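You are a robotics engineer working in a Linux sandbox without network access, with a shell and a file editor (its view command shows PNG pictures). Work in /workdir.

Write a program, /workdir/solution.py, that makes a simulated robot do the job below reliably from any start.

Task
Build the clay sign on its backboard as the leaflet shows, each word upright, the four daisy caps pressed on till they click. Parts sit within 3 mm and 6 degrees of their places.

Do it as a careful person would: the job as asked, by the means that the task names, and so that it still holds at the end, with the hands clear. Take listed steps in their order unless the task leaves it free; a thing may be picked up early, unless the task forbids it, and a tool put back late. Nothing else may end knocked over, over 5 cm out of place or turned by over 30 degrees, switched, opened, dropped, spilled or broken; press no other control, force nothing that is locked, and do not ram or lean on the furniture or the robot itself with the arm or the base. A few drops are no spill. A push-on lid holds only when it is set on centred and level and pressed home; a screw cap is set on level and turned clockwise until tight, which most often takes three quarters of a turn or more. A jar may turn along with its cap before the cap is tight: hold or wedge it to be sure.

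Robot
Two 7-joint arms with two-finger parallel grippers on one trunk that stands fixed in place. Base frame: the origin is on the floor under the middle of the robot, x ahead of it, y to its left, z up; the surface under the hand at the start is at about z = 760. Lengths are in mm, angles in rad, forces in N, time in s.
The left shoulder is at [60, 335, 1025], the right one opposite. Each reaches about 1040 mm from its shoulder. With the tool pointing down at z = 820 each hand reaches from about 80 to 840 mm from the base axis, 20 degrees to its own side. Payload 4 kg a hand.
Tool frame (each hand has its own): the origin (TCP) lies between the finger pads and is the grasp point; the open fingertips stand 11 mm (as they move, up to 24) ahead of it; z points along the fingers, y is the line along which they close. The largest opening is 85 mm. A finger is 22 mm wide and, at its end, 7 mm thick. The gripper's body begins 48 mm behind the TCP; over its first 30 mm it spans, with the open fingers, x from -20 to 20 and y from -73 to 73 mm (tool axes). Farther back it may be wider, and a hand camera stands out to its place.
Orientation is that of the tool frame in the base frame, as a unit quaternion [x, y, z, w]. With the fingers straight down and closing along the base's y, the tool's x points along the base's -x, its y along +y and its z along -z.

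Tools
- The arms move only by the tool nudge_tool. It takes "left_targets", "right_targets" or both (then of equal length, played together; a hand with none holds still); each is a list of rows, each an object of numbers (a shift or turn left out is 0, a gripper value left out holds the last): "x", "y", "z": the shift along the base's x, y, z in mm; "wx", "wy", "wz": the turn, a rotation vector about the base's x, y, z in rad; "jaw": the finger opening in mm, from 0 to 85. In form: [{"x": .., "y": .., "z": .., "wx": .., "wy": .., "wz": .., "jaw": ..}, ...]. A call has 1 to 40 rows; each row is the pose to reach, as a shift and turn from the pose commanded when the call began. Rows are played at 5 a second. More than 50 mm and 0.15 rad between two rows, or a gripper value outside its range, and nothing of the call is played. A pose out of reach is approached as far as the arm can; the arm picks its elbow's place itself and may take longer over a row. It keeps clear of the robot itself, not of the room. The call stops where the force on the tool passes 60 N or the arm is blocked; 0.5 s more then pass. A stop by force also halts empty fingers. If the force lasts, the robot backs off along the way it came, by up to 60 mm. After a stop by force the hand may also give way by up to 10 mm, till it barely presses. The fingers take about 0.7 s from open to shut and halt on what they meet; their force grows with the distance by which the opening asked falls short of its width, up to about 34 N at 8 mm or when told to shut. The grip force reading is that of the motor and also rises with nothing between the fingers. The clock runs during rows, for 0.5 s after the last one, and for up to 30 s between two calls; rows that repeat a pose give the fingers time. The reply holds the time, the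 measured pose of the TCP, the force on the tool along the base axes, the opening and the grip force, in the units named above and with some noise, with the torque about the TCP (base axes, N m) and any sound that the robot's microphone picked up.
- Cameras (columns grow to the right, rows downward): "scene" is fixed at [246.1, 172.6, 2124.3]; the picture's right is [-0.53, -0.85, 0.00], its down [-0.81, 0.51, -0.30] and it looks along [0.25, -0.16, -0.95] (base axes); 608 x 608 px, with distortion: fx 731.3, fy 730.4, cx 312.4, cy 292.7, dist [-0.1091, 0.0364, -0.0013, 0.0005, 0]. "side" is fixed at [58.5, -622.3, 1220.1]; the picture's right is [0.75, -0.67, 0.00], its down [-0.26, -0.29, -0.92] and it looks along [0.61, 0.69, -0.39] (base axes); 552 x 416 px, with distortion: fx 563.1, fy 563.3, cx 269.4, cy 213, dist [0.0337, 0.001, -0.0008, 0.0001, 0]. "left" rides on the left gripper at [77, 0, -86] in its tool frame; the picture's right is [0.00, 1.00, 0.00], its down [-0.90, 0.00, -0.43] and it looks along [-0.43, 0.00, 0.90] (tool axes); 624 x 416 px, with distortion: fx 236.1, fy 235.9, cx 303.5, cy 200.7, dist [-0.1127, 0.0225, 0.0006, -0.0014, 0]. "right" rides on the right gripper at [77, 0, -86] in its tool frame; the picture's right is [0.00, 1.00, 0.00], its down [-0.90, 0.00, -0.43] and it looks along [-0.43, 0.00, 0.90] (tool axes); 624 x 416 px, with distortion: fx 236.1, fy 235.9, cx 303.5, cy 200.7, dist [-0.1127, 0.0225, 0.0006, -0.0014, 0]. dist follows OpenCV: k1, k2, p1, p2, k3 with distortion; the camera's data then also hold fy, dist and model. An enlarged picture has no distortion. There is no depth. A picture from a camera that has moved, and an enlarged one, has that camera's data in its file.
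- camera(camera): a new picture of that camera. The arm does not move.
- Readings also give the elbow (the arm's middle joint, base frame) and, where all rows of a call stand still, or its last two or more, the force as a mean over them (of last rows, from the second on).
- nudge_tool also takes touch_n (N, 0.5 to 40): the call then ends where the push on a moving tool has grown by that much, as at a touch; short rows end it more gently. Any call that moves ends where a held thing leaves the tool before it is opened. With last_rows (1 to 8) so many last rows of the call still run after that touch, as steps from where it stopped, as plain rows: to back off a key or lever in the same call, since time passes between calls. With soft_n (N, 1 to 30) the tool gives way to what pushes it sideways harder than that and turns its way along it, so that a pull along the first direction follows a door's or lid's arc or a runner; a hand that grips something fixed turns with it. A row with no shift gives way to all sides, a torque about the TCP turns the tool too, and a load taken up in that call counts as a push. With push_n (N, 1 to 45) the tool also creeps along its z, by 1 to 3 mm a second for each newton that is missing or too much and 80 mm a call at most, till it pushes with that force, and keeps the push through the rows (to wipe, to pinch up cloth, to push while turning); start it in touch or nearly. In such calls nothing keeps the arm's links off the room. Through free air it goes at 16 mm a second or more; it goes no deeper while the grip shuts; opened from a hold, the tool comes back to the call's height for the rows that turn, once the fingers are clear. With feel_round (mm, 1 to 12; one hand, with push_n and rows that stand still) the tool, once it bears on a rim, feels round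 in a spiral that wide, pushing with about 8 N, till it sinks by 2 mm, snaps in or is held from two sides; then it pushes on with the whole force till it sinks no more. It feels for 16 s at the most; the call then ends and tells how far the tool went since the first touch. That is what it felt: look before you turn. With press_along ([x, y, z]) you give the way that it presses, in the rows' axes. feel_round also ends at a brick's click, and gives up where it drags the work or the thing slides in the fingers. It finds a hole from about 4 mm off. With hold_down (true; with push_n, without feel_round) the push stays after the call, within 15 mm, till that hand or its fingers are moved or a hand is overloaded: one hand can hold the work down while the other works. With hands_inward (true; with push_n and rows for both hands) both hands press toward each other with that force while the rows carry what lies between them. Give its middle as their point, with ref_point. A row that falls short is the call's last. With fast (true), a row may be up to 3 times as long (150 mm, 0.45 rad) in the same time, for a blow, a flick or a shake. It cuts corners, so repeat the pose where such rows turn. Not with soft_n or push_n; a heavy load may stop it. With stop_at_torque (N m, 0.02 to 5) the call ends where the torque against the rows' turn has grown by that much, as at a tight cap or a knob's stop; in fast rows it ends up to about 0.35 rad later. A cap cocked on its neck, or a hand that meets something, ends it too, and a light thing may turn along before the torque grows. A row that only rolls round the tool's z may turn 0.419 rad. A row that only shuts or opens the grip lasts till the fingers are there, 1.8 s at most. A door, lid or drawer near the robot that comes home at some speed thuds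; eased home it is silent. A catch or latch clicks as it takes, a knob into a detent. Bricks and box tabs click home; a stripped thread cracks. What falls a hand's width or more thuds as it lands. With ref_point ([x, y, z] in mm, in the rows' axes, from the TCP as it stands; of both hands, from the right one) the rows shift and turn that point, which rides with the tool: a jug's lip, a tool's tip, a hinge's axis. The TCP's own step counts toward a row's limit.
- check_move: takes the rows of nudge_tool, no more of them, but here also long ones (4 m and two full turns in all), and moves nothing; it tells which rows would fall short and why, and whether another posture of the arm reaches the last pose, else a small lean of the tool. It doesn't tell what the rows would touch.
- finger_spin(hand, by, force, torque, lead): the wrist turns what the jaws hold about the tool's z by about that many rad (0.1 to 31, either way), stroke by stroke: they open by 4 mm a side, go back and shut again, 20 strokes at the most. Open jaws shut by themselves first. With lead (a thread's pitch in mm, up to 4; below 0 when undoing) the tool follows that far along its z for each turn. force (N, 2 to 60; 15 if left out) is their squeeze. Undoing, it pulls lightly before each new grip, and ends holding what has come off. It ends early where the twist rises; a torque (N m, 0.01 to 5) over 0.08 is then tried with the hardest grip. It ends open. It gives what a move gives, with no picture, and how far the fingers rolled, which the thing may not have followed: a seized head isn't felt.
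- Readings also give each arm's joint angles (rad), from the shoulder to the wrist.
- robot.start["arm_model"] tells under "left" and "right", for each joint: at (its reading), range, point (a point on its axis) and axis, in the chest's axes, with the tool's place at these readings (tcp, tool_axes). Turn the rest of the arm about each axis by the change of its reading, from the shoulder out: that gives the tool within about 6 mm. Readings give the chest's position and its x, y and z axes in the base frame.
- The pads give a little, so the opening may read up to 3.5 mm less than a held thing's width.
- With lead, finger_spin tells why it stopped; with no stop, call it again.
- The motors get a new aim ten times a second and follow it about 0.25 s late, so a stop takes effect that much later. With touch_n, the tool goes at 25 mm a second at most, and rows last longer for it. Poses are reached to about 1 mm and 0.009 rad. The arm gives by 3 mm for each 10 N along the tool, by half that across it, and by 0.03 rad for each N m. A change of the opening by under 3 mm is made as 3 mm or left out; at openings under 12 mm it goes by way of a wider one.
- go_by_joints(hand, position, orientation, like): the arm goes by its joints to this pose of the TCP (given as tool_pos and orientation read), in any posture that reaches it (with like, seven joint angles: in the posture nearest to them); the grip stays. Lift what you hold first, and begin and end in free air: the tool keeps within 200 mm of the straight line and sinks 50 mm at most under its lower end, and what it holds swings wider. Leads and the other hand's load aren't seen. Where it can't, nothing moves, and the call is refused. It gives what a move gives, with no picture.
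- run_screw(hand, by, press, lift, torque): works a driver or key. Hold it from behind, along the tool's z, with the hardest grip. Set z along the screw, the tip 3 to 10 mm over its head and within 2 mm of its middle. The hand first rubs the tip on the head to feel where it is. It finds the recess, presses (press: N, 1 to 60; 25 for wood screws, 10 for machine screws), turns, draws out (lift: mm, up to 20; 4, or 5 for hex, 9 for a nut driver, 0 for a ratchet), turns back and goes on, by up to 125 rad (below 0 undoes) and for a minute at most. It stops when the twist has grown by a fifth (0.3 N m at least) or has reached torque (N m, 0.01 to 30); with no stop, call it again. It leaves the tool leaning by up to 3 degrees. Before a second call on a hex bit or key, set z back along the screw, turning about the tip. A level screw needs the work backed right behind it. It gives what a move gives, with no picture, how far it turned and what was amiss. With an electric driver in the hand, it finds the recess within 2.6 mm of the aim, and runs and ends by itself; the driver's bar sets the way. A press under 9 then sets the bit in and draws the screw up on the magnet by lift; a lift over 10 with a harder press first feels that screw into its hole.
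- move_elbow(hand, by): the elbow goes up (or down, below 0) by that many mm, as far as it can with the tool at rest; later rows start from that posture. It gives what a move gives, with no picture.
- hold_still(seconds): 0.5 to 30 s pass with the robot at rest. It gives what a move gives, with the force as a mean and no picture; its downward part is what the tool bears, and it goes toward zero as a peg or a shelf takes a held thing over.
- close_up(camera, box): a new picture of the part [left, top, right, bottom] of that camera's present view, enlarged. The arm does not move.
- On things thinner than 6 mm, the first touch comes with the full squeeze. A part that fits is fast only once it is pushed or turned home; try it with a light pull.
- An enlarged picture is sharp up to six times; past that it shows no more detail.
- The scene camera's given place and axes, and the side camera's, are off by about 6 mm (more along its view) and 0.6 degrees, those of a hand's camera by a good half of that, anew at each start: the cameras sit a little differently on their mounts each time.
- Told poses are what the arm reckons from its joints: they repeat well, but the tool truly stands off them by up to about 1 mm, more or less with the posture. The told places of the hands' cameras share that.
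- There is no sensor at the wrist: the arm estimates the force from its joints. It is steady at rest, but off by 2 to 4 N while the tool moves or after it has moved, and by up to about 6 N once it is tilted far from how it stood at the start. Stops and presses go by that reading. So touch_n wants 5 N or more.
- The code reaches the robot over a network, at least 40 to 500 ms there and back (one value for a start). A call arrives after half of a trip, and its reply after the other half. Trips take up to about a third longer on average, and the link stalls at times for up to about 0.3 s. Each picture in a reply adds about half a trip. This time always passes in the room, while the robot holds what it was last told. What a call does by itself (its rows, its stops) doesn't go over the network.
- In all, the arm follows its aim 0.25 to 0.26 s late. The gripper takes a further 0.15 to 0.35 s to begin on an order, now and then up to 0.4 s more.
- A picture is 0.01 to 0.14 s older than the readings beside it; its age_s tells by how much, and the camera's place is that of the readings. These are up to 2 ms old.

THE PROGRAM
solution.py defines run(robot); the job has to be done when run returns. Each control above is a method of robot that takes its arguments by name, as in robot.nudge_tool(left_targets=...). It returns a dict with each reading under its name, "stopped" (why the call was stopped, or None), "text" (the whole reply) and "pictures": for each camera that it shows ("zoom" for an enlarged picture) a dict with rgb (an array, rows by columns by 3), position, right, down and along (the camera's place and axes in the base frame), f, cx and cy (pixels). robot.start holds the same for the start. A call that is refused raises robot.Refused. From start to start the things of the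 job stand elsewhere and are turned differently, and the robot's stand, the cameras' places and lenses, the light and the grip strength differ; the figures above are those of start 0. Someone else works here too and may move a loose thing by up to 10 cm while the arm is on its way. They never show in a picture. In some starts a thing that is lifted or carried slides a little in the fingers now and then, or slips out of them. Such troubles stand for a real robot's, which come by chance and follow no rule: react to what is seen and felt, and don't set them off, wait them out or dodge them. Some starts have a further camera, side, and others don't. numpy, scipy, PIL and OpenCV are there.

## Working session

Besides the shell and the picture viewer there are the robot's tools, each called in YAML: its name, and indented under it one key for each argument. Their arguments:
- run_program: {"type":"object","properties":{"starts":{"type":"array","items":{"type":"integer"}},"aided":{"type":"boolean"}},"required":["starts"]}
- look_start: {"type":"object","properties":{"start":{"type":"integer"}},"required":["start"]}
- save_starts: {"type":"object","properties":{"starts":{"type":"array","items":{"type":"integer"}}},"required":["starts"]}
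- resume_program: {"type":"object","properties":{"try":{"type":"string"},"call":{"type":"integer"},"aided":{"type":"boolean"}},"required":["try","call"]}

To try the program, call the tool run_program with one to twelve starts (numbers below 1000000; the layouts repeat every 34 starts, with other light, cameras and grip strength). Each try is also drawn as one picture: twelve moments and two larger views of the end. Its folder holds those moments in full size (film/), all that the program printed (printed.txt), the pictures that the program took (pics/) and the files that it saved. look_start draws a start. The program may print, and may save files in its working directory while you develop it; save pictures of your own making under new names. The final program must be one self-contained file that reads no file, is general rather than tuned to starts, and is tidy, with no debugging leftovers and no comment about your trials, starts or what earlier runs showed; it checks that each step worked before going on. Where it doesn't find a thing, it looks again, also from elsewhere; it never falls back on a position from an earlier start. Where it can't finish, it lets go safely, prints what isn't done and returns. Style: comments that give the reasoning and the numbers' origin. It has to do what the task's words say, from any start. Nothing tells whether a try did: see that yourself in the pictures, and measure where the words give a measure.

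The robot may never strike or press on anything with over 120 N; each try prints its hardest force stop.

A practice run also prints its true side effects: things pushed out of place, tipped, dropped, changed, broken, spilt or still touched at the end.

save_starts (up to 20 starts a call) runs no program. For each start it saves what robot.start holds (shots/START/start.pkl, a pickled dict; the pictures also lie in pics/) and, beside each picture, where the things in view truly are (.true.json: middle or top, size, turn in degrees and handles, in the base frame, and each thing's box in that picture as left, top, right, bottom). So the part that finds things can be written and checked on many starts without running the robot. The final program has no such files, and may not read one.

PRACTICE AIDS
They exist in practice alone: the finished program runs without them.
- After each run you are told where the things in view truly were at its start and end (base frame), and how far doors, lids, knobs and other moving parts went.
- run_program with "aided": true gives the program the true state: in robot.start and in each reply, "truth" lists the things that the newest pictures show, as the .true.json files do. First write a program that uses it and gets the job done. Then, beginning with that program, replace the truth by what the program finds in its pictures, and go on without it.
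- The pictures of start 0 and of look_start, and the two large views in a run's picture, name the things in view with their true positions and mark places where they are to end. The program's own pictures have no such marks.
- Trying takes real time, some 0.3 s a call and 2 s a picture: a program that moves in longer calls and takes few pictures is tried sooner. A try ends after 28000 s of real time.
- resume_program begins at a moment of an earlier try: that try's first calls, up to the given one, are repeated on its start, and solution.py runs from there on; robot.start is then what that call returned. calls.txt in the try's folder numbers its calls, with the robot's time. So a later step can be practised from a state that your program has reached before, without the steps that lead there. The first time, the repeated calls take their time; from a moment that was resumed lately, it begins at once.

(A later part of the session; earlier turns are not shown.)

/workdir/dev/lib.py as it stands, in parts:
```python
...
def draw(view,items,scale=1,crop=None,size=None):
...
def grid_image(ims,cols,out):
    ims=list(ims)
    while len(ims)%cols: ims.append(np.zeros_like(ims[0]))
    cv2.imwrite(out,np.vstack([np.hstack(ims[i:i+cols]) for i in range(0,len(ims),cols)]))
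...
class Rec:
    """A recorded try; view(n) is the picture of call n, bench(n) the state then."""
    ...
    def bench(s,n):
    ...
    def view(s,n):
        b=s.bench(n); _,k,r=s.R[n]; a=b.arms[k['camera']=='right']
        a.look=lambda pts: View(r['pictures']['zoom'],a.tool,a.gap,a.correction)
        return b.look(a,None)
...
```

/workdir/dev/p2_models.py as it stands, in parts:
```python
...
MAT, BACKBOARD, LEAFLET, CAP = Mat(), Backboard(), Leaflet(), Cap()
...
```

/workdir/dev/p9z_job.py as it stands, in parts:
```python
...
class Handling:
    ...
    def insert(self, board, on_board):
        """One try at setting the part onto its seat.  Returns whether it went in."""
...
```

```bash
cd /workdir; sed -n 728,866p runs/011_start2/log.txt | cut -c1-330; sed -n 620,645p runs/011_start2/log.txt | cut -c1-330
```

```text
>> gripped 17.90 18 [1.9 0.4 0.2]
#336 nudge_tool {'right_targets': (28, {'x': -209.077, 'y': 393.444, 'z': 51.925, 'wx': -0.009, 'wy': 0.008, 'wz': 2.645})}
   [546.1, 164.9, 848.5] [1.5, -0.6, -2.0] [0.01, 0.21, 0.01] 17.9 21.2 [0.634, 1.127, -0.389, 0.66, 0.241, 1.351, 1.251] | clock: 617.1
#337 close_up {'camera': 'right', 'box': [207, 134, 401, 318]}
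>> sight 0.69 [-0.    0.09  0.08  0.22 -0.18  0.03] 0.69 [-0.51  0.07  0.94  0.22  0.23  0.03]
>> board 0.81 0.83 [ 1.45  0.79 -0.04  0.01] [1.8  0.88 0.19]
#338 nudge_tool {'right_targets': (1, {'x': 1.319, 'y': 0.627, 'z': 0.0, 'wx': 0.005, 'wy': -0.002, 'wz': 0.0})}
   [546.6, 165.3, 848.4] [1.2, -0.3, -1.4] [-0.08, 0.06, -0.11] 17.9 21.7 [0.635, 1.131, -0.389, 0.651, 0.241, 1.356, 1.251] | clock: 618.5
#339 nudge_tool {'right_targets': (4, {'x': 0.0, 'y': 0.0, 'z': -18.869, 'wx': 0.0, 'wy': 0.0, 'wz': 0.0}), 'touch_n': 6.0}
   [547.0, 166.1, 829.2] [1.5, 0.2, -0.5] [-0.11, 0.3, 0.07] 17.9 20.9 [0.634, 1.148, -0.387, 0.674, 0.244, 1.316, 1.251] | clock: 619.9
#340 nudge_tool {'right_targets': (2, {'x': 0.0, 'y': 0.0, 'z': 0.0, 'wx': -0.0, 'wy': -0.0, 'wz': 0.0}), 'touch_n': 6.0}
   [546.9, 166.2, 829.6] [1.5, 0.0, -0.3] [-0.1, 0.29, 0.07] 17.9 20.7 [0.634, 1.148, -0.387, 0.674, 0.244, 1.316, 1.251] | clock: 621.0
>> lower right left 0.45 None [ 1.5  0.  -0.3]
>> line-up [0.83 0.93]
#341 nudge_tool {'right_targets': (2, {'x': -0.371, 'y': -0.828, 'z': -0.447, 'wx': 0.003, 'wy': 0.004, 'wz': -0.006})}
   [546.3, 164.7, 829.4] [2.5, -0.2, 0.4] [0.18, 0.36, -0.16] 17.9 21.1 [0.625, 1.143, -0.391, 0.689, 0.239, 1.306, 1.246] | clock: 622.0
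>> line-up [0.65 0.69]
#342 nudge_tool {'right_targets': (9, {'x': 0.0, 'y': 0.0, 'z': -11.1, 'wx': 0.0, 'wy': 0.0, 'wz': 0.0}), 'touch_n': 6.0}
   [546.1, 165.0, 818.8] [1.1, -0.7, 2.3] [0.06, 0.4, -0.15] 17.9 21.3 [0.625, 1.152, -0.389, 0.703, 0.239, 1.283, 1.244] | clock: 624.5
>> lower right left 0.75 None [ 1.1 -0.7  2.3]
#343 nudge_tool {'right_targets': (4, {'x': 0.0, 'y': 0.0, 'z': 0.0, 'wx': 0.0, 'wy': 0.0, 'wz': 0.0, 'jaw': 24.0})}
   [546.3, 164.9, 817.9] [0.6, 0.8, 0.4] [-0.23, 0.12, -0.01] 24.0 0.0 [0.625, 1.154, -0.389, 0.705, 0.239, 1.279, 1.244] | clock: 626.1
#344 nudge_tool {'right_targets': (3, {'x': 0.0, 'y': 0.0, 'z': 30.0, 'wx': 0.0, 'wy': 0.0, 'wz': 0.0})}
   [546.8, 165.1, 848.2] [0.5, 0.7, -1.3] [-0.12, 0.13, -0.09] 24.0 0.1 [0.628, 1.127, -0.393, 0.66, 0.234, 1.347, 1.248] | clock: 627.4
#345 nudge_tool {'right_targets': (17, {'x': -116.529, 'y': -665.372, 'z': 181.947, 'wx': -0.13, 'wy': -0.007, 'wz': -0.872})}
   [429.7, -500.9, 1030.3] [0.1, 1.2, -0.3] [-0.23, 0.2, 0.03] 24.0 0.1 [-0.538, 0.26, -0.131, 1.609, 0.035, 1.272, 1.625] | clock: 631.6
#346 nudge_tool {'left_targets': (16, {'x': 115.369, 'y': -332.255, 'z': -203.139, 'wx': 0.0, 'wy': 0.0, 'wz': 0.107, 'jaw': 0.0})}
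   [544.4, 168.4, 826.9] [-0.2, 1.5, 1.6] [-0.14, -0.01, 0.08] 0.0 22.7 [0.23, 0.719, -0.143, 1.576, 0.122, 0.853, 0.702] | clock: 635.5 / heard: snap
#347 nudge_tool {'left_targets': (4, {'x': 0.0, 'y': 0.0, 'z': -3.186, 'wx': 0.0, 'wy': 0.0, 'wz': 0.0}), 'touch_n': 6.0}
   [544.5, 168.2, 826.8] [-1.7, 2.1, 6.7] [-0.09, 0.02, 0.07] 0.0 17.9 [0.23, 0.719, -0.143, 1.578, 0.122, 0.853, 0.702] | clock: 637.0
>> lower left left 3.12 None [-1.7  2.1  6.7]
#348 nudge_tool {'left_targets': (8, {'x': 0.0, 'y': 0.0, 'z': 0.0, 'wx': 0.0, 'wy': 0.0, 'wz': 0.0}), 'push_n': 15}
   [544.7, 168.2, 826.6] [-4.8, 3.3, 15.9] [-0.07, 0.06, 0.06] 0.0 17.8 [0.23, 0.719, -0.143, 1.578, 0.124, 0.852, 0.7] | clock: 639.2
>> press 15 -0.08 [-4.8  3.3 15.9] 
#349 nudge_tool {'left_targets': (8, {'x': 0.0, 'y': 0.0, 'z': 0.0, 'wx': 0.0, 'wy': 0.0, 'wz': 0.0}), 'push_n': 25}
   [545.1, 168.1, 826.6] [-7.5, 4.4, 24.6] [-0.07, 0.1, 0.05] 0.0 17.5 [0.232, 0.719, -0.143, 1.578, 0.124, 0.85, 0.7] | clock: 641.5
>> press 25 -0.08 [-7.5  4.4 24.6] 
#350 nudge_tool {'left_targets': (8, {'x': 0.0, 'y': 0.0, 'z': 0.0, 'wx': 0.0, 'wy': 0.0, 'wz': 0.0}), 'push_n': 35}
   [545.5, 167.9, 826.5] [-8.5, 5.4, 34.4] [-0.02, 0.17, 0.04] 0.0 18.1 [0.232, 0.719, -0.141, 1.581, 0.126, 0.843, 0.698] | clock: 643.7
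>> press 35 -0.18 [-8.5  5.4 34.4] 
#351 nudge_tool {'left_targets': (8, {'x': 0.0, 'y': 0.0, 'z': 0.0, 'wx': 0.0, 'wy': 0.0, 'wz': 0.0}), 'push_n': 45}
   [546.0, 167.4, 826.6] [-11.2, 6.6, 44.8] [0.0, 0.23, 0.03] 0.0 17.9 [0.232, 0.719, -0.141, 1.581, 0.127, 0.84, 0.698] | clock: 646.0
>> press 45 -0.08 [-11.2   6.6  44.8] 
#352 nudge_tool {'left_targets': (6, {'x': 0.0, 'y': 0.0, 'z': -3.0, 'wx': 0.0, 'wy': 0.0, 'wz': 0.0})}
   [546.7, 167.2, 826.4] [-13.1, 7.3, 50.2] [0.0, 0.29, 0.03] 0.0 17.9 [0.232, 0.721, -0.141, 1.578, 0.127, 0.841, 0.696] | clock: 647.8
>> press None -0.28 [-13.1   7.3  50.2] 
#353 nudge_tool {'left_targets': (3, {'x': 0.0, 'y': 0.0, 'z': 30.0, 'wx': 0.0, 'wy': 0.0, 'wz': 0.0})}
   [544.3, 167.8, 828.0] [1.9, -0.3, 1.3] [0.25, 0.27, 0.18] 0.0 22.6 [0.23, 0.717, -0.147, 1.576, 0.124, 0.857, 0.698] | clock: 649.1
>> SETBACK the lower left cap is not home
#354 nudge_tool {'left_targets': (11, {'x': -114.3, 'y': 332.2, 'z': 202.0, 'wx': 0.0, 'wy': 0.0, 'wz': -0.107})}
   [430.5, 499.5, 1029.7] [-0.2, -0.9, 1.8] [0.15, -0.06, 0.11] 0.0 22.4 [-0.538, 0.264, -0.129, 1.607, 0.028, 1.274, 1.623] | clock: 652.7
#355 nudge_tool {'left_targets': (16, {'x': 89.29, 'y': -274.0, 'z': -46.416, 'wx': -0.0, 'wy': -0.0, 'wz': -1.809, 'jaw': 85.0})}
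   [519.6, 226.7, 983.4] [0.4, -0.9, 0.3] [0.23, 0.09, 0.11] 84.8 0.1 [-0.159, 0.511, -0.593, 1.482, 0.288, 1.241, 2.562] | clock: 657.3
#356 close_up {'camera': 'left', 'box': [115, 0, 499, 295]}
#357 nudge_tool {'left_targets': (7, {'x': 170.298, 'y': 5.637, 'z': -0.786, 'wx': -0.028, 'wy': -0.137, 'wz': 0.071, 'jaw': 85.0})}
   [689.6, 231.3, 982.5] [0.4, 0.1, 0.8] [0.21, 0.14, 0.05] 84.8 0.1 [-0.061, 0.799, -0.518, 0.955, 0.387, 1.335, 2.597] | clock: 659.6
#358 close_up {'camera': 'left', 'box': [117, 0, 508, 281]}
#359 nudge_tool {'left_targets': (15, {'x': -259.588, 'y': 268.363, 'z': 47.202, 'wx': -0.103, 'wy': 0.121, 'wz': 1.734})}
   [429.7, 499.9, 1029.8] [0.3, -0.4, 0.6] [0.23, 0.03, 0.08] 84.8 0.1 [-0.56, 0.262, -0.155, 1.611, 0.031, 1.271, 1.623] | clock: 663.5
#360 nudge_tool {'right_targets': (18, {'x': 89.195, 'y': 396.13, 'z': -46.415, 'wx': 0.0, 'wy': 0.0, 'wz': 2.044, 'jaw': 85.0})}
   [519.6, -104.2, 983.7] [1.5, -0.1, -0.5] [0.17, 0.19, -0.06] 85.1 0.0 [0.093, 0.613, -0.641, 1.333, 0.361, 1.311, 2.529] | clock: 667.8
#361 close_up {'camera': 'right', 'box': [108, 0, 500, 292]}
#362 nudge_tool {'right_targets': (7, {'x': 171.787, 'y': -11.396, 'z': -0.786, 'wx': 0.055, 'wy': -0.128, 'wz': -0.132, 'jaw': 85.0})}
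   [691.2, -116.3, 982.9] [2.1, 0.0, -1.4] [-0.09, 0.39, 0.07] 85.1 0.1 [0.133, 0.885, -0.555, 0.792, 0.438, 1.41, 2.611] | clock: 670.2
#363 close_up {'camera': 'right', 'box': [91, 0, 500, 278]}
>> board 0.70 0.72 [ 2.49  0.07 -0.07 -0.09] [ 2.69  0.04 -0.15]
>> parts False dai[680. -87. 774.]
#364 nudge_tool {'right_targets': (7, {'x': -126.39, 'y': 140.302, 'z': 0.0, 'wx': 0.0, 'wy': -0.0, 'wz': 0.285, 'jaw': 85.0})}
   [564.4, 24.4, 982.9] [2.3, -1.6, 0.0] [0.35, 0.43, 0.02] 85.1 0.0 [0.325, 0.759, -0.628, 1.077, 0.457, 1.286, 2.532] | clock: 674.4
#365 close_up {'camera': 'right', 'box': [93, 0, 499, 277]}
#366 nudge_tool {'right_targets': (6, {'x': 142.225, 'y': -12.206, 'z': -4.955, 'wx': 0.074, 'wy': -0.118, 'wz': -0.127, 'jaw': 85.0})}
   [706.6, 12.0, 977.1] [1.3, 0.7, 0.1] [0.05, 0.21, -0.04] 85.1 0.1 [0.318, 0.962, -0.569, 0.681, 0.503, 1.302, 2.62] | clock: 676.5
#367 close_up {'camera': 'right', 'box': [71, 0, 501, 265]}
#368 nudge_tool {'right_targets': (11, {'x': -227.766, 'y': -284.825, 'z': 5.741, 'wx': -0.09, 'wy': 0.266, 'wz': -0.338, 'jaw': 85.0})}
   [478.4, -272.7, 983.3] [2.5, 0.2, -0.9] [-0.14, 0.28, -0.04] 85.1 0.0 [-0.314, 0.398, -0.63, 1.656, 0.251, 1.166, 2.578] | clock: 679.6
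#369 close_up {'camera': 'right', 'box': [106, 0, 500, 290]}
#370 nudge_tool {'right_targets': (8, {'x': 249.979, 'y': -3.519, 'z': -0.786, 'wx': 0.018, 'wy': -0.139, 'wz': -0.064, 'jaw': 85.0})}
   [729.1, -275.8, 982.5] [0.5, 0.5, 0.2] [-0.05, 0.13, -0.11] 85.1 0.0 [-0.091, 0.894, -0.511, 0.759, 0.412, 1.421, 2.632] | clock: 682.2
#371 close_up {'camera': 'right', 'box': [92, 0, 498, 279]}
#372 nudge_tool {'right_targets': (14, {'x': -299.03, 'y': -224.486, 'z': 47.2, 'wx': 0.106, 'wy': 0.116, 'wz': -1.662})}
   [429.9, -500.3, 1030.4] [0.7, 1.2, -0.5] [-0.16, 0.14, -0.09] 85.1 0.0 [-0.562, 0.262, -0.161, 1.609, 0.04, 1.272, 1.614] | clock: 685.9
#373 nudge_tool {'left_targets': (18, {'x': 159.262, 'y': -421.172, 'z': -46.416, 'wx': 0.0, 'wy': 0.0, 'wz': -2.025, 'jaw': 85.0})}
   [589.1, 78.6, 983.3] [1.1, -0.5, 0.3] [0.11, 0.22, 0.19] 84.8 0.0 [0.182, 0.791, -0.611, 0.995, 0.417, 1.468, 2.562] | clock: 690.2
#374 close_up {'camera': 'left', 'box': [113, 0, 496, 295]}
#375 nudge_tool {'left_targets': (5, {'x': 114.1, 'y': 21.569, 'z': -5.74, 'wx': -0.11, 'wy': -0.257, 'wz': 0.101, 'jaw': 85.0})}
   [704.0, 100.8, 977.6] [-1.0, 0.1, 1.4] [-0.06, -0.03, 0.05] 84.8 0.0 [0.105, 0.827, -0.578, 0.967, 0.48, 1.18, 2.559] | clock: 692.1
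#376 close_up {'camera': 'left', 'box': [110, 0, 526, 267]}
#377 nudge_tool {'left_targets': (11, {'x': -225.114, 'y': 294.148, 'z': 5.739, 'wx': 0.031, 'wy': 0.28, 'wz': 0.483, 'jaw': 85.0})}
   [478.1, 394.5, 983.8] [2.7, -1.2, 0.8] [0.34, 0.46, 0.15] 84.8 0.2 [-0.562, 0.393, -0.569, 1.646, 0.225, 1.173, 2.604] | clock: 695.2
#378 close_up {'camera': 'left', 'box': [115, 0, 498, 295]}
#379 nudge_tool {'left_targets': (8, {'x': 250.319, 'y': -2.945, 'z': -0.786, 'wx': 0.015, 'wy': -0.139, 'wz': -0.054, 'jaw': 85.0})}
   [729.0, 391.4, 982.6] [0.0, -0.8, -2.1] [0.17, 0.01, 0.06] 84.8 0.1 [-0.253, 0.897, -0.489, 0.745, 0.393, 1.429, 2.642] | clock: 697.8
#380 close_up {'camera': 'left', 'box': [113, 0, 512, 281]}
>> parts True dai[544. 169. 803.] dai[681. -88. 774.]
#381 nudge_tool {'left_targets': (10, {'x': -97.524, 'y': -263.368, 'z': -94.563, 'wx': -0.013, 'wy': 0.139, 'wz': 0.029, 'jaw': 85.0})}
   [631.4, 127.9, 888.4] [-0.9, 0.5, -0.5] [-0.06, -0.07, 0.02] 84.8 0.0 [0.131, 0.885, -0.468, 1.08, 0.377, 1.255, 2.124] | clock: 706.9
#382 close_up {'camera': 'left', 'box': [347, 57, 467, 183]}
#383 nudge_tool {'left_targets': (6, {'x': -66.262, 'y': 134.571, 'z': 0.0, 'wx': 0.0, 'wy': 0.0, 'wz': 0.0, 'jaw': 85.0})}
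   [564.8, 263.0, 888.6] [0.3, -0.6, -0.4] [0.15, 0.1, 0.12] 84.8 0.1 [-0.162, 0.679, -0.489, 1.508, 0.347, 1.042, 2.278] | clock: 709.0
#384 close_up {'camera': 'left', 'box': [146, 57, 266, 183]}
#385 nudge_tool {'left_targets': (5, {'x': -25.183, 'y': -95.999, 'z': -25.0, 'wx': 0.0, 'wy': 0.0, 'wz': -0.0, 'jaw': 85.0})}
   [540.2, 166.8, 863.6] [0.0, 0.1, 0.7] [0.14, 0.09, 0.13] 84.8 0.0 [0.04, 0.707, -0.476, 1.545, 0.368, 0.979, 2.063] | clock: 710.9
#386 close_up {'camera': 'left', 'box': [244, 158, 368, 267]}
>> inspect daisy cap [544.08 169.01 803.23] 0.97 (array([547.01, 167.32, 795.55]), array([0., 0., 1.]))
>> PLAN daisy cap left pitch 0.00 lean 0.19 [ 0.    0.   22.27] depth 8.00 lower left cap cost 0.00
#387 nudge_tool {'left_targets': (18, {'x': 7.48, 'y': 0.528, 'z': -25.417, 'wx': 0.003, 'wy': 0.003, 'wz': 1.742, 'jaw': 30.0})}
   [547.1, 167.4, 837.9] [2.0, -0.2, 1.3] [0.05, 0.43, 0.15] 30.4 0.1 [0.318, 0.7, 0.003, 1.557, -0.01, 0.887, 0.634] | clock: 716.9
#388 close_up {'camera': 'left', 'box': [256, 176, 360, 278]}
>> pre-grasp 0.94 [-0.49 -0.24  0.02]
#389 nudge_tool {'left_targets': (3, {'x': -0.494, 'y': -0.24, 'z': -10.0, 'wx': 0.0, 'wy': 0.0, 'wz': -0.0}), 'touch_n': 6.0}
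   [546.9, 167.3, 827.6] [2.9, -0.9, 2.1] [0.3, 0.5, 0.15] 30.4 0.0 [0.318, 0.716, 0.003, 1.566, -0.01, 0.864, 0.634] | clock: 718.5
#390 nudge_tool {'left_targets': (8, {'x': 0.0, 'y': 0.0, 'z': -10.0, 'wx': -0.0, 'wy': 0.0, 'wz': 0.0}), 'touch_n': 6.0}
   [546.9, 167.0, 817.2] [1.2, -0.9, 3.2] [0.24, 0.25, 0.2] 30.4 0.1 [0.318, 0.731, 0.002, 1.574, -0.01, 0.838, 0.634] | clock: 720.7
>> lower left left -0.62 None [ 1.2 -0.9  3.2]
#391 nudge_tool {'left_targets': (4, {'x': 0.0, 'y': 0.0, 'z': 0.0, 'wx': 0.0, 'wy': -0.0, 'wz': -0.0, 'jaw': 10.0})}
   [546.9, 166.9, 818.3] [0.2, 0.1, 2.0] [0.01, 0.35, 0.24] 17.6 21.3 [0.318, 0.731, 0.002, 1.573, -0.01, 0.841, 0.632] | clock: 722.6
>> gripped 17.60 18 [0.2 0.1 2. ]
#392 nudge_tool {'left_targets': (5, {'x': -2.437, 'y': -0.505, 'z': 30.267, 'wx': 0.001, 'wy': -0.003, 'wz': -0.105})}
   [544.2, 166.5, 848.5] [2.3, -0.1, -4.6] [-0.02, 0.33, 0.11] 17.6 21.4 [0.307, 0.675, -0.024, 1.567, 0.019, 0.894, 0.707] | clock: 724.2
#393 close_up {'camera': 'left', 'box': [219, 134, 404, 314]}
>> sight 0.80 [ 0.49  0.03  0.2   0.58 -3.24 -0.  ] 0.88 [ 0.52  0.02 -0.5   0.67 -7.26  0.08]
>> board 0.19 0.28 [-0.26  1.32 -0.01  0.14] [ 2.43 12.62  2.26]
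#394 nudge_tool {'left_targets': (5, {'x': 1.847, 'y': 1.77, 'z': -3.803, 'wx': -0.054, 'wy': -0.019, 'wz': 0.105})}
   [546.4, 169.1, 845.1] [-0.3, 1.3, -1.5] [0.35, 0.2, 0.02] 17.6 21.4 [0.272, 0.667, -0.028, 1.602, -0.035, 0.836, 0.672] | clock: 726.3
#395 nudge_tool {'left_targets': (3, {'x': 0.0, 'y': 0.0, 'z': -11.818, 'wx': 0.0, 'wy': 0.0, 'wz': -0.0}), 'touch_n': 6.0}
   [546.3, 168.9, 832.9] [-0.5, 2.0, -1.8] [0.06, 0.05, 0.21] 17.6 20.6 [0.271, 0.684, -0.031, 1.614, -0.035, 0.805, 0.675] | clock: 727.6
#396 nudge_tool {'left_targets': (11, {'x': 0.0, 'y': 0.0, 'z': -14.0, 'wx': -0.0, 'wy': -0.0, 'wz': -0.0}), 'touch_n': 6.0}
   [546.3, 169.1, 819.3] [0.2, 3.0, -0.7] [-0.04, 0.21, 0.33] 17.3 20.8 [0.269, 0.709, -0.033, 1.623, -0.035, 0.775, 0.677] | clock: 730.5
>> lower left left 0.84 None [ 0.2  3.  -0.7]
#397 nudge_tool {'left_targets': (4, {'x': 0.0, 'y': 0.0, 'z': 0.0, 'wx': 0.0, 'wy': -0.0, 'wz': -0.0, 'jaw': 24.0})}
   [546.2, 168.6, 818.5] [0.4, -0.3, 1.1] [0.12, 0.17, 0.04] 23.7 0.1 [0.269, 0.709, -0.033, 1.623, -0.035, 0.773, 0.675] | clock: 732.3
#398 nudge_tool {'left_targets': (3, {'x': 0.0, 'y': 0.0, 'z': 30.0, 'wx': -0.0, 'wy': -0.0, 'wz': -0.0})}
   [546.4, 168.2, 848.7] [-0.3, 0.4, -0.8] [0.0, 0.05, 0.2] 23.7 0.0 [0.269, 0.661, -0.035, 1.597, -0.033, 0.846, 0.67] | clock: 733.6
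>> SETBACK the backboard is not where it was
#399 nudge_tool {'left_targets': (10, {'x': -115.994, 'y': 331.645, 'z': 181.537, 'wx': 0.055, 'wy': 0.014, 'wz': -0.279})}
   [431.1, 499.8, 1030.2] [2.0, 0.5, 0.4] [-0.1, 0.36, 0.14] 23.7 0.1 [-0.44, 0.257, -0.005, 1.611, -0.002, 1.272, 1.658] | clock: 737.0
#400 nudge_tool {'left_targets': (16, {'x': 89.29, 'y': -274.0, 'z': -46.416, 'wx': 0.0, 'wy': -0.0, 'wz': -1.809, 'jaw': 85.0})}
   [519.1, 226.1, 984.0] [1.5, 0.0, -0.5] [0.16, 0.3, 0.26] 85.1 0.0 [-0.072, 0.48, -0.45, 1.487, 0.213, 1.225, 2.625] | clock: 741.6
#401 close_up {'camera': 'left', 'box': [115, 0, 498, 294]}
   [543.1, -47.8, 828.2] [0.0, 1.5, 1.3] [-0.08, 0.05, -0.06] 17.9 18.8 [0.49, 0.806, -0.068, 1.372, 0.059, 0.969, -0.052] | clock: 533.2
>> lower right left -0.10 None [0.  1.5 1.3]
>> line-up [0.28 0.35]
#290 nudge_tool {'right_targets': (9, {'x': 0.0, 'y': 0.0, 'z': -11.1, 'wx': 0.0, 'wy': 0.0, 'wz': 0.0}), 'touch_n': 6.0}
   [543.4, -47.7, 818.8] [0.0, 0.5, 2.5] [-0.11, 0.08, -0.01] 17.9 19.0 [0.49, 0.819, -0.066, 1.381, 0.061, 0.948, -0.052] | clock: 535.7
>> lower right left 1.60 None [0.  0.5 2.5]
#291 nudge_tool {'right_targets': (4, {'x': 0.0, 'y': 0.0, 'z': 0.0, 'wx': 0.0, 'wy': 0.0, 'wz': 0.0, 'jaw': 24.0})}
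   [543.6, -47.5, 816.8] [2.3, 0.8, 0.8] [-0.14, 0.34, -0.01] 24.0 0.2 [0.492, 0.827, -0.066, 1.37, 0.061, 0.958, -0.052] | clock: 537.5
#292 nudge_tool {'right_targets': (3, {'x': 0.0, 'y': 0.0, 'z': 30.0, 'wx': 0.0, 'wy': 0.0, 'wz': 0.0})}
   [543.2, -47.9, 846.5] [0.6, -0.5, -2.6] [0.0, 0.1, -0.25] 24.0 0.1 [0.489, 0.785, -0.068, 1.346, 0.059, 1.023, -0.051] | clock: 538.8
#293 nudge_tool {'right_targets': (7, {'x': 0.599, 'y': 0.074, 'z': -7.479, 'wx': 0.005, 'wy': -0.001, 'wz': 0.012, 'jaw': 0.0})}
   [543.8, -47.7, 839.4] [1.6, 0.4, 0.0] [0.05, 0.36, 0.06] 0.0 21.2 [0.487, 0.791, -0.072, 1.361, 0.061, 0.995, -0.044] | clock: 540.9
#294 nudge_tool {'right_targets': (2, {'x': 0.0, 'y': 0.0, 'z': -6.21, 'wx': 0.0, 'wy': 0.0, 'wz': 0.0}), 'touch_n': 6.0}
   [543.6, -47.7, 832.9] [1.6, 1.3, 0.9] [-0.2, 0.41, 0.07] 0.0 21.2 [0.487, 0.799, -0.07, 1.368, 0.061, 0.981, -0.044] | clock: 541.9
#295 nudge_tool {'right_targets': (8, {'x': 0.0, 'y': 0.0, 'z': -10.0, 'wx': 0.0, 'wy': 0.0, 'wz': 0.0}), 'touch_n': 6.0}
   [544.0, -47.7, 828.1] [0.6, 0.8, 1.2] [-0.18, 0.03, -0.19] 0.0 18.3 [0.487, 0.806, -0.07, 1.372, 0.063, 0.969, -0.045] | clock: 544.2 / stopped in row 8 (right hand): the force on the tool changed by as much as was asked; the commanded pose now lies on the row's line, as far along as the tool got
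>> lower right left 4.59 stopped in row 8 (right hand): the force on the tool changed by as much as was asked; the commanded pose now lies on the row's line, as far along as the tool got [0.6 0.8 1.2]
#296 nudge_tool {'right_targets': (8, {'x': 0.0, 'y': 0.0, 'z': 0.0, 'wx': 0.0, 'wy': 0.0, 'wz': 0.0}), 'push_n': 15}
   [544.3, -47.6, 827.6] [-3.1, -1.9, 15.1] [-0.24, 0.18, -0.2] 0.0 17.7 [0.489, 0.808, -0.07, 1.372, 0.063, 0.965, -0.045] | clock: 546.5
>> press 15 1.09 [-3.1 -1.9 15.1] 
#297 nudge_tool {'right_targets': (8, {'x': 0.0, 'y': 0.0, 'z': 0.0, 'wx': 0.0, 'wy': 0.0, 'wz': 0.0}), 'push_n': 25}
   [544.4, -47.5, 826.7] [-6.0, -3.7, 24.5] [-0.33, 0.33, -0.11] 0.0 18.3 [0.487, 0.81, -0.07, 1.374, 0.063, 0.962, -0.045] | clock: 548.7 / heard: snap
>> press 25 0.19 [-6.  -3.7 24.5] snap
#298 nudge_tool {'right_targets': (3, {'x': 0.0, 'y': 0.0, 'z': 30.0, 'wx': 0.0, 'wy': 0.0, 'wz': 0.0})}
   [544.0, -47.8, 840.8] [-0.3, -0.3, -1.8] [-0.01, 0.24, -0.05] 0.0 21.9 [0.487, 0.789, -0.072, 1.36, 0.061, 0.997, -0.044] | clock: 550.0
#299 nudge_tool {'right_targets': (5, {'x': 109.497, 'y': -44.143, 'z': 6.839, 'wx': 0.04, 'wy': -0.134, 'wz': 0.026, 'jaw': 85.0})}
```

```bash
cd /workdir; cat > /tmp/t20.py <<'E'
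import sys; sys.path.insert(0,'/workdir/dev')
from lib import *
R=Rec('011_start2')
ims=[]
for n in (337,393):
    v=R.view(n); b=R.bench(n)
    ims.append(cv2.resize(draw(v,[(BACKBOARD,b.board)]),(640,600)))
grid_image(ims,2,'/tmp/a.png')
E
python3 /tmp/t20.py
```

```text
(no output)
```

View /tmp/a.png

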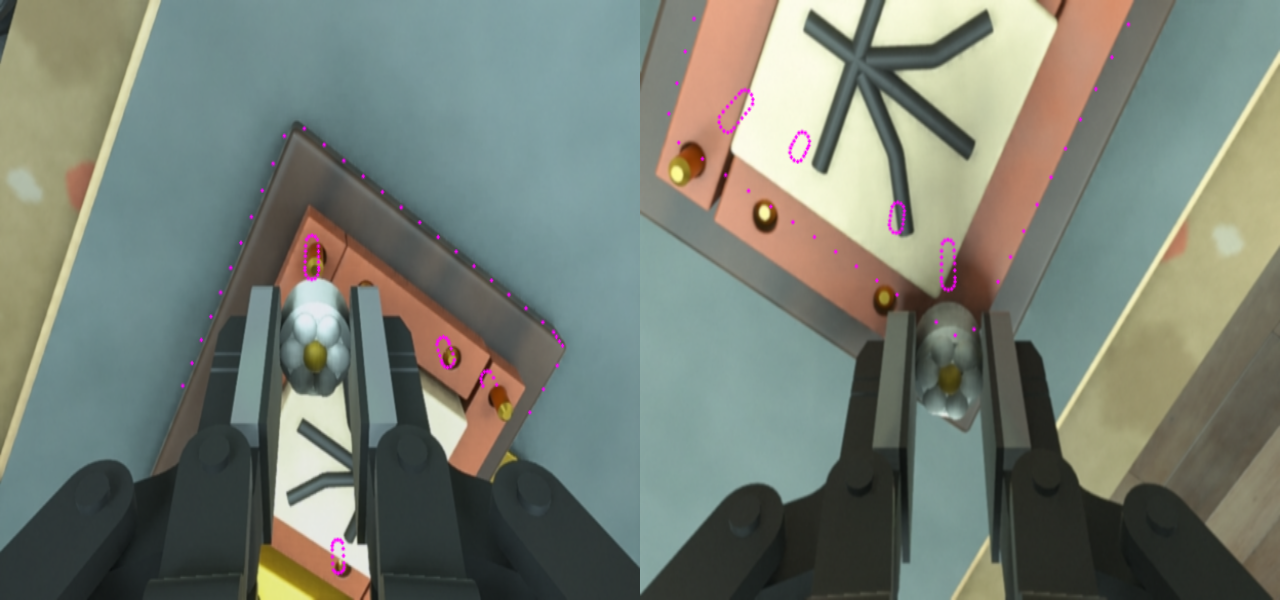

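```bash
cd /workdir; grep -n '^>>' runs/011_start1/log.txt | cut -c1-200 | sed 's/stopped in row.*tool got/TOUCH/' | head -75
```

```text
25:>> lower left left 10.36 TOUCH [ 0.9 -0.5
32:>> calibrated [ 0.97  1.86 -0.24] [0.18 0.09 0.5 ] [630.57  10.11 781.32] [0.91 0.92 0.91 0.89 0.8  0.91]
55:>> lower right left 9.26 TOUCH [ 0.4 -0.
62:>> calibrated [-2.8   0.31  3.48] [ 0.27  0.21 -0.17] [630.3    9.38 780.52] [0.92 0.95 0.91 0.85 0.74 0.88]
63:>> parts False lon[791.   4. 773.] lon[743.   7. 773.] two[763. 200. 777.] one[730. 299. 777.] thr[532. 285. 777.] sho[ 658. -161.  773.] sho[ 666. -297.  764.] sho[ 538. -235.  773.] sho[ 502. -13
75:>> inspect long frame strip [743.17   7.38 773.02] 0.93 (array([743.61,  10.05, 774.33]), array([-0.02, -0.  ,  1.  ]))
76:>> PLAN long frame strip left pitch 7.00 lean 8.69 [-7.    0.   21.34] depth 6.73 lower long strip cost 2.33
80:>> pre-grasp 0.99 [-0.03  0.    0.01]
85:>> lower left left -0.46 None [ 0.3 -0.5  1.2]
88:>> gripped 14.50 14 [-0.4  0.   1.9]
92:>> sight 0.94 [-0.3  -0.2  -0.08 -0.14  0.11  0.28] 0.98 [-0.21 -0.25 -1.91 -0.16 -0.74  0.3 ]
93:>> board 0.87 0.85 [0.54 0.34 0.3  0.  ] [ 0.7   0.29 -0.04]
100:>> lower left left -0.03 None [ 0.5 -0.4 -0.7]
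101:>> line-up [0.92 0.87]
104:>> line-up [0.71 0.83]
107:>> line-up [0.26 0.59]
110:>> lower left left 1.97 TOUCH [-0.2  1.1
121:>> board 0.91 0.84 [ 0.63  0.57  0.6  -0.01] [0.76 0.7  0.01]
122:>> seated lower long strip 0.95 [-0.17 -0.41  0.26] 0.14
132:>> inspect long frame strip [791.17   4.38 773.02] 0.95 (array([791.62,   5.19, 774.44]), array([-0.02,  0.  ,  1.  ]))
133:>> PLAN long frame strip left pitch 7.00 lean 18.62 [-7.    0.   23.34] depth 4.73 upper long strip cost 6.19
137:>> pre-grasp 0.97 [ 0.14 -0.04 -0.01]
142:>> lower left left -0.24 None [ 2.1 -1.1  1.8]
145:>> gripped 5.20 14 [ 1.5 -1.   3.5]
150:>> SETBACK the fingers did not close on the long frame strip
167:>> board 0.78 0.78 [ 0.43  0.13 -0.1   0.02] [0.42 0.12 0.02]
168:>> parts False lon[797.   4. 773.] two[763. 199. 777.] one[729. 298. 777.] thr[532. 285. 777.] sho[ 665. -296.  764.] sho[ 537. -235.  773.] sho[ 658. -162.  773.] sho[ 501. -136.  764.] dai[ 602.
180:>> inspect long frame strip [796.53   3.59 773.02] 0.98 (array([796.75,   5.12, 774.5 ]), array([-0.03,  0.  ,  1.  ]))
181:>> PLAN long frame strip left pitch -7.00 lean 15.21 [-7.    0.   24.34] depth 5.36 upper long strip cost 6.45
185:>> pre-grasp 0.91 [-0.34 -0.62 -0.08]
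190:>> lower left left 0.01 None [0.1 0.1 0.9]
193:>> gripped 14.50 14 [-0.2  0.3  1.2]
197:>> sight 0.73 [-0.79 -0.41 -0.16  0.12  0.62  0.67] 0.92 [ 7.79 -0.71 -6.02 -0.03 -1.44  0.87]
198:>> board 0.85 0.82 [0.18 0.22 0.3  0.01] [ 0.08  0.1  -0.02]
203:>> lower left left 4.16 TOUCH [ 1.1 -1.  
207:>> sight 0.87 [ 0.12  0.13  0.08  0.01 -0.76 -0.29] 0.95 [ 0.26  0.11 -1.22  0.01 -2.25 -0.28]
208:>> board 0.89 0.87 [ 0.    0.35  0.21 -0.02] [-0.06  0.32 -0.03]
213:>> lower left left 4.44 TOUCH [ 1.6 -1.7 
217:>> sight 0.92 [ 0.18  0.24  0.    0.04 -0.66 -0.23] 0.96 [ 0.27  0.26 -1.83  0.05 -2.36 -0.25]
218:>> board 0.81 0.81 [0.17 0.29 0.37 0.02] [ 0.02  0.26 -0.04]
223:>> lower left left 4.67 TOUCH [ 1.4 -0.2 
230:>> lower left left 4.72 TOUCH [0.1 0.4 0
235:>> SETBACK the upper long strip does not go in
252:>> board 0.76 0.77 [ 0.61  0.05 -0.2   0.02] [0.6  0.03 0.02]
253:>> parts False lon[799.  -4. 773.] two[764. 199. 777.] one[730. 299. 777.] thr[531. 285. 777.] sho[ 665. -298.  764.] sho[ 536. -236.  773.] sho[ 659. -162.  773.] sho[ 502. -138.  764.] dai[ 719.
263:>> inspect long frame strip [798.81  -4.49 773.02] 0.94 (array([797.67,  -4.64, 773.29]), array([-0.03,  0.  ,  1.  ]))
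275:>> inspect two-tree tile [763.59 199.09 776.52] 0.98 (array([762.57, 199.95, 777.49]), array([-0., -0.,  1.]))
276:>> PLAN two-tree tile left pitch 7.00 lean 7.25 [ 0.    0.   18.15] depth 10.02 [640.17 219.9  776.76] cost 7.08
280:>> pre-grasp 0.97 [-0.1   0.04 -0.04]
285:>> lower left left 0.01 None [-0.1 -0.4  0.8]
288:>> gripped 55.60 55 [-0.1 -0.4  0.1]
295:>> lower left left 0.73 None [0.4 0.4 3. ]
311:>> inspect long frame strip [797.67  -4.64 773.29] 0.97 (array([797.93,  -4.74, 773.  ]), array([-0.03, -0.  ,  1.  ]))
321:>> inspect daisy cap [ 840.78 -190.04  765.17] 0.90 (array([ 844.04, -190.98,  769.45]), array([ 0.46, -0.09, -0.88]))
322:>> PLAN daisy cap left pitch -150.00 lean 57.89 [-2.    0.   23.27] depth 7.00 [565.13 189.98 780.16] cost 17.66
328:>> pre-grasp 0.95 [-0.69  0.65  0.05]
333:>> lower left left 0.08 None [ 0.9 -0.3  1.7]
336:>> gripped 17.60 18 [ 0.9 -0.6  1.9]
343:>> lower left left 0.38 None [ 0.2  0.  -0.4]
359:>> inspect long frame strip [797.93  -4.74 773.  ] 0.94 (array([797.88,  -4.66, 773.12]), array([-0.03,  0.  ,  1.  ]))
369:>> inspect short frame strip [ 659.37 -161.8   773.02] 0.98 (array([ 658.12, -161.83,  772.86]), array([-0.,  0.,  1.]))
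370:>> PLAN short frame strip right pitch 0.00 lean 0.18 [ 0.    0.   22.34] depth 6.50 [ 669.74 -170.14  773.02] cost 7.69
374:>> pre-grasp 0.99 [ 0.04  0.04 -0.01]
379:>> lower right left 0.00 None [ 1.1 -0.2  1.8]
382:>> gripped 14.10 14 [ 1.  -0.1  1.7]
389:>> lower right left 0.34 None [-0.4 -1.   1.2]
403:>> inspect long frame strip [797.88  -4.66 773.12] 0.93 (array([797.86,  -4.72, 773.09]), array([-0.03, -0.  ,  1.  ]))
413:>> inspect short frame strip [ 669.49 -170.38  773.36] 0.98 (array([ 669.78, -170.92,  772.96]), array([0.01, 0.01, 1.  ]))
414:>> PLAN short frame strip right pitch 0.00 lean 0.66 [ 0.    0.   22.34] depth 6.50 [ 669.74 -170.14  773.02] cost 7.69
418:>> pre-grasp 0.99 [-0.21 -0.03 -0.02]
423:>> lower right left -0.30 None [-0.7 -0.6 -0.3]
426:>> gripped 14.10 14 [-0.7 -0.8 -0.4]
433:>> lower right left -0.06 None [0.4 0.  0.9]
447:>> inspect long frame strip [797.86  -4.72 773.09] 0.96 (array([797.79,  -4.58, 773.41]), array([-0.04, -0.  ,  1.  ]))
448:>> PLAN long frame strip right pitch -7.00 lean 15.69 [-7.    0.   25.34] depth 4.36 upper long strip cost 8.51
```

```bash
cd /workdir; grep -n '^>>' runs/011_start3/log.txt | sed 's/stopped in row.*tool got/TOUCH/' | cut -c1-200 | head -90
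```

```text
25:>> lower left left 9.46 TOUCH [-2.3 -1.9  1. ]
32:>> calibrated [ 1.06 -0.29 -3.49] [-0.13  0.16 -0.03] [629.66 109.69 780.44] [0.9  0.89 0.9  0.9  0.79 0.84]
55:>> lower right left 10.55 TOUCH [0.2 0.5 0.8]
62:>> calibrated [ 5.4  -0.41  6.89] [ 0.24  0.03 -0.27] [630.21 109.99 780.93] [0.9  0.91 0.92 0.89 0.81 0.69]
63:>> parts False lon[791. 103. 773.] lon[743. 106. 773.] thr[585. 381. 777.] two[761. 300. 777.] one[692. 428. 768.] sho[ 648. -172.  773.] sho[ 562. -180.  773.] sho[ 835. -187.  764.] sho[542. -14.
75:>> inspect long frame strip [742.65 105.58 773.42] 0.92 (array([742.48, 109.44, 772.95]), array([ 0., -0.,  1.]))
76:>> PLAN long frame strip left pitch 0.00 lean 4.00 [-7.    0.   22.34] depth 6.80 lower long strip cost 1.48
80:>> pre-grasp 0.98 [ 0.16 -0.01  0.01]
85:>> lower left left -0.62 None [-2.  -1.9  0.3]
88:>> gripped 14.40 14 [-2.3 -1.8  0.4]
92:>> sight 0.93 [-0.34  0.1  -0.04 -0.01 -0.04 -0.12] 0.95 [-0.34  0.12 -0.87 -0.01 -0.54 -0.13]
93:>> board 0.85 0.87 [-0.69 -0.25 -0.04 -0.04] [-0.7  -0.24 -0.04]
100:>> lower left left -0.50 None [-0.3 -2.   0.9]
101:>> line-up [0.45 0.61]
104:>> lower left left 0.80 None [-3.1 -1.8  4.1]
115:>> board 0.90 0.86 [-0.46 -0.17 -0.56 -0.03] [-0.55 -0.33 -0.04]
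116:>> seated lower long strip 0.97 [-0.03 -0.42 -0.13] 0.17
126:>> inspect long frame strip [790.65 102.58 773.42] 0.97 (array([790.35, 104.49, 772.73]), array([-0.,  0.,  1.]))
127:>> PLAN long frame strip left pitch 7.00 lean 10.75 [-7.    0.   23.34] depth 4.73 upper long strip cost 4.54
131:>> pre-grasp 0.99 [ 0.44 -0.15 -0.  ]
136:>> lower left left -0.29 None [ 0.6 -1.9 -1.1]
139:>> gripped 14.40 14 [ 0.3 -1.9 -0.9]
143:>> sight 0.80 [-0.83  0.22 -0.16 -0.11  0.35  0.47] 0.92 [-0.9   0.13 -4.28 -0.15 -1.01  0.53]
144:>> board 0.87 0.87 [-0.26 -0.42  0.01 -0.01] [-0.28 -0.43 -0.01]
151:>> lower left left -0.33 None [ 2.  -0.4 -1.7]
152:>> line-up [0.68 0.8 ]
155:>> line-up [0.59 0.63]
158:>> lower left left 11.87 TOUCH [ 1.9 -0.4 -0.8]
162:>> sight 0.89 [-0.2   0.46  0.03  0.01 -0.39 -0.03] 0.91 [ 0.32  0.43 -1.24 -0.01 -1.68 -0.02]
163:>> board 0.86 0.85 [-0.86 -1.29  0.09 -0.08] [-0.87 -1.37 -0.14]
170:>> lower left left 0.10 None [ 0.8 -0.2 -0.4]
171:>> line-up [1.1  0.87]
174:>> line-up [0.24 0.11]
177:>> lower left left 4.90 TOUCH [-0.7 -2.4 -0.7]
181:>> sight 0.95 [-0.04 -0.33  0.07 -0.11 -0.57 -0.09] 0.96 [ 0.54 -0.35 -0.46 -0.13 -1.68 -0.08]
182:>> board 0.88 0.87 [-0.93 -2.23  0.07 -0.13] [-0.89 -2.42 -0.21]
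189:>> lower left left -0.02 None [-3.1  0.4 -0.1]
190:>> line-up [0.94 0.93]
193:>> line-up [0.58 0.58]
196:>> lower left left 4.88 TOUCH [-1.8 -0.7  1.5]
203:>> lower left left 4.33 None [-1.1 -2.   4.4]
208:>> SETBACK the upper long strip does not go in
225:>> board 0.72 0.82 [-1.61 -2.94 -0.2  -0.1 ] [-1.77 -3.22 -0.15]
226:>> parts False lon[790. 102. 773.] thr[585. 381. 777.] two[761. 298. 777.] one[692. 429. 768.] sho[ 649. -172.  773.] sho[ 561. -179.  773.] sho[ 836. -187.  764.] sho[541. -13. 773.] dai[816. -49
238:>> inspect long frame strip [790.44 102.33 773.42] 0.97 (array([791.89, 102.94, 772.89]), array([-0., -0.,  1.]))
239:>> PLAN long frame strip left pitch 0.00 lean 12.11 [-7.    0.   23.34] depth 5.75 upper long strip cost 5.33
243:>> pre-grasp 0.94 [ 0.37 -0.16 -0.03]
248:>> lower left left 0.54 None [-2.1 -1.6 -0.6]
251:>> gripped 6.50 14 [-2.2 -0.6  2.3]
256:>> SETBACK the fingers did not close on the long frame strip
273:>> board 0.76 0.80 [ 0.21  0.07 -0.2   0.  ] [0.21 0.09 0.  ]
274:>> parts False lon[795. 101. 773.] thr[585. 381. 777.] two[762. 299. 777.] one[692. 429. 768.] sho[ 648. -173.  773.] sho[ 562. -178.  773.] sho[ 836. -188.  764.] sho[542. -14. 773.] dai[816. -49
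286:>> inspect long frame strip [795.3  101.19 773.42] 0.97 (array([795.51, 102.94, 772.54]), array([-0.01, -0.  ,  1.  ]))
287:>> PLAN long frame strip left pitch -7.00 lean 10.84 [-7.    0.   25.34] depth 4.36 upper long strip cost 5.74
291:>> pre-grasp 0.98 [ 0.45 -0.08 -0.04]
296:>> lower left left 0.35 None [-1.1 -1.5  1.3]
299:>> gripped 14.40 14 [-1.1 -1.4  1.6]
305:>> sight 0.92 [-0.49  0.01 -0.13  0.17  0.03  0.59] 0.93 [-0.79 -0.05 -2.06  0.16 -0.95  0.62]
306:>> board 0.84 0.85 [-0.14 -0.29 -0.14 -0.03] [-0.09 -0.35 -0.07]
313:>> lower left left 0.20 None [-1.7 -0.9  1.8]
314:>> line-up [0.71 0.71]
317:>> line-up [0.41 0.29]
320:>> lower left left 1.00 None [-0.1 -2.4  2.7]
331:>> board 0.78 0.79 [-0.33 -0.41 -0.45  0.04] [-0.27 -0.44  0.07]
332:>> seated upper long strip 0.96 [ 0.04  0.49 -0.38] 0.41
344:>> inspect short frame strip [ 648.41 -172.64  773.42] 0.98 (array([ 648.22, -172.22,  773.57]), array([0.01, 0.03, 1.  ]))
345:>> PLAN short frame strip right pitch 0.00 lean 1.78 [ 0.    0.   22.34] depth 6.50 short strip 4 cost 0.06
349:>> pre-grasp 0.98 [-0.35 -0.06 -0.02]
354:>> lower right left 0.40 None [0.9 1.1 0.5]
357:>> gripped 14.00 14 [1.  0.9 0.8]
363:>> sight 0.98 [-0.02  0.2  -0.07  0.62 -0.25 -0.02] 0.99 [-0.09  0.2   0.01  0.6  -0.33 -0.01]
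364:>> board 0.88 0.87 [ 0.44  0.12 -0.11  0.05] [0.45 0.12 0.07]
371:>> lower right left -0.09 None [-0.7 -0.3 -2.1]
372:>> line-up [0.16 0.08]
375:>> lower right left 0.81 None [ 0.4 -0.1 -0.3]
386:>> board 0.82 0.83 [ 0.07  0.11 -0.09  0.02] [0.05 0.1  0.05]
387:>> seated short strip 4 0.87 [ 0.58  0.26 -0.2 ] 0.98
397:>> inspect short frame strip [ 562.12 -178.49  773.42] 0.98 (array([ 562.13, -179.16,  773.42]), array([0., 0., 1.]))
398:>> PLAN short frame strip right pitch -7.00 lean 6.98 [ 0.    0.   22.34] depth 6.57 short strip 3 cost 0.72
402:>> pre-grasp 0.99 [ 0.37  0.08 -0.05]
407:>> lower right left -0.40 None [ 0.6  1.9 -1.1]
410:>> gripped 14.00 14 [ 0.9  1.9 -0.8]
414:>> sight 0.98 [ 0.92  0.31  0.66 -0.2   0.17 -0.05] 0.99 [ 0.27  0.25  1.56 -0.14 -0.37 -0.05]
415:>> board 0.86 0.84 [ 0.45  0.24 -0.26  0.06] [0.35 0.34 0.07]
422:>> lower right left 0.23 None [ 0.8  0.9 -0.9]
423:>> line-up [0.17 0.2 ]
426:>> lower right left 9.53 TOUCH [ 0.1  1.1 -0.5]
429:>> felt 0.63 chest axes: [[1.0, 0.0, 0.0001], [0.0, 1.0, 0.0001], [-0.0001, -0.0001, 1.0]]
440:>> board 0.18 0.81 [ 2.04 -0.23 -0.13 -0.16] [-3.99 -5.73 -0.45]
441:>> seated short strip 3 0.87 [-0.29  0.24 -0.17] 0.97
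```

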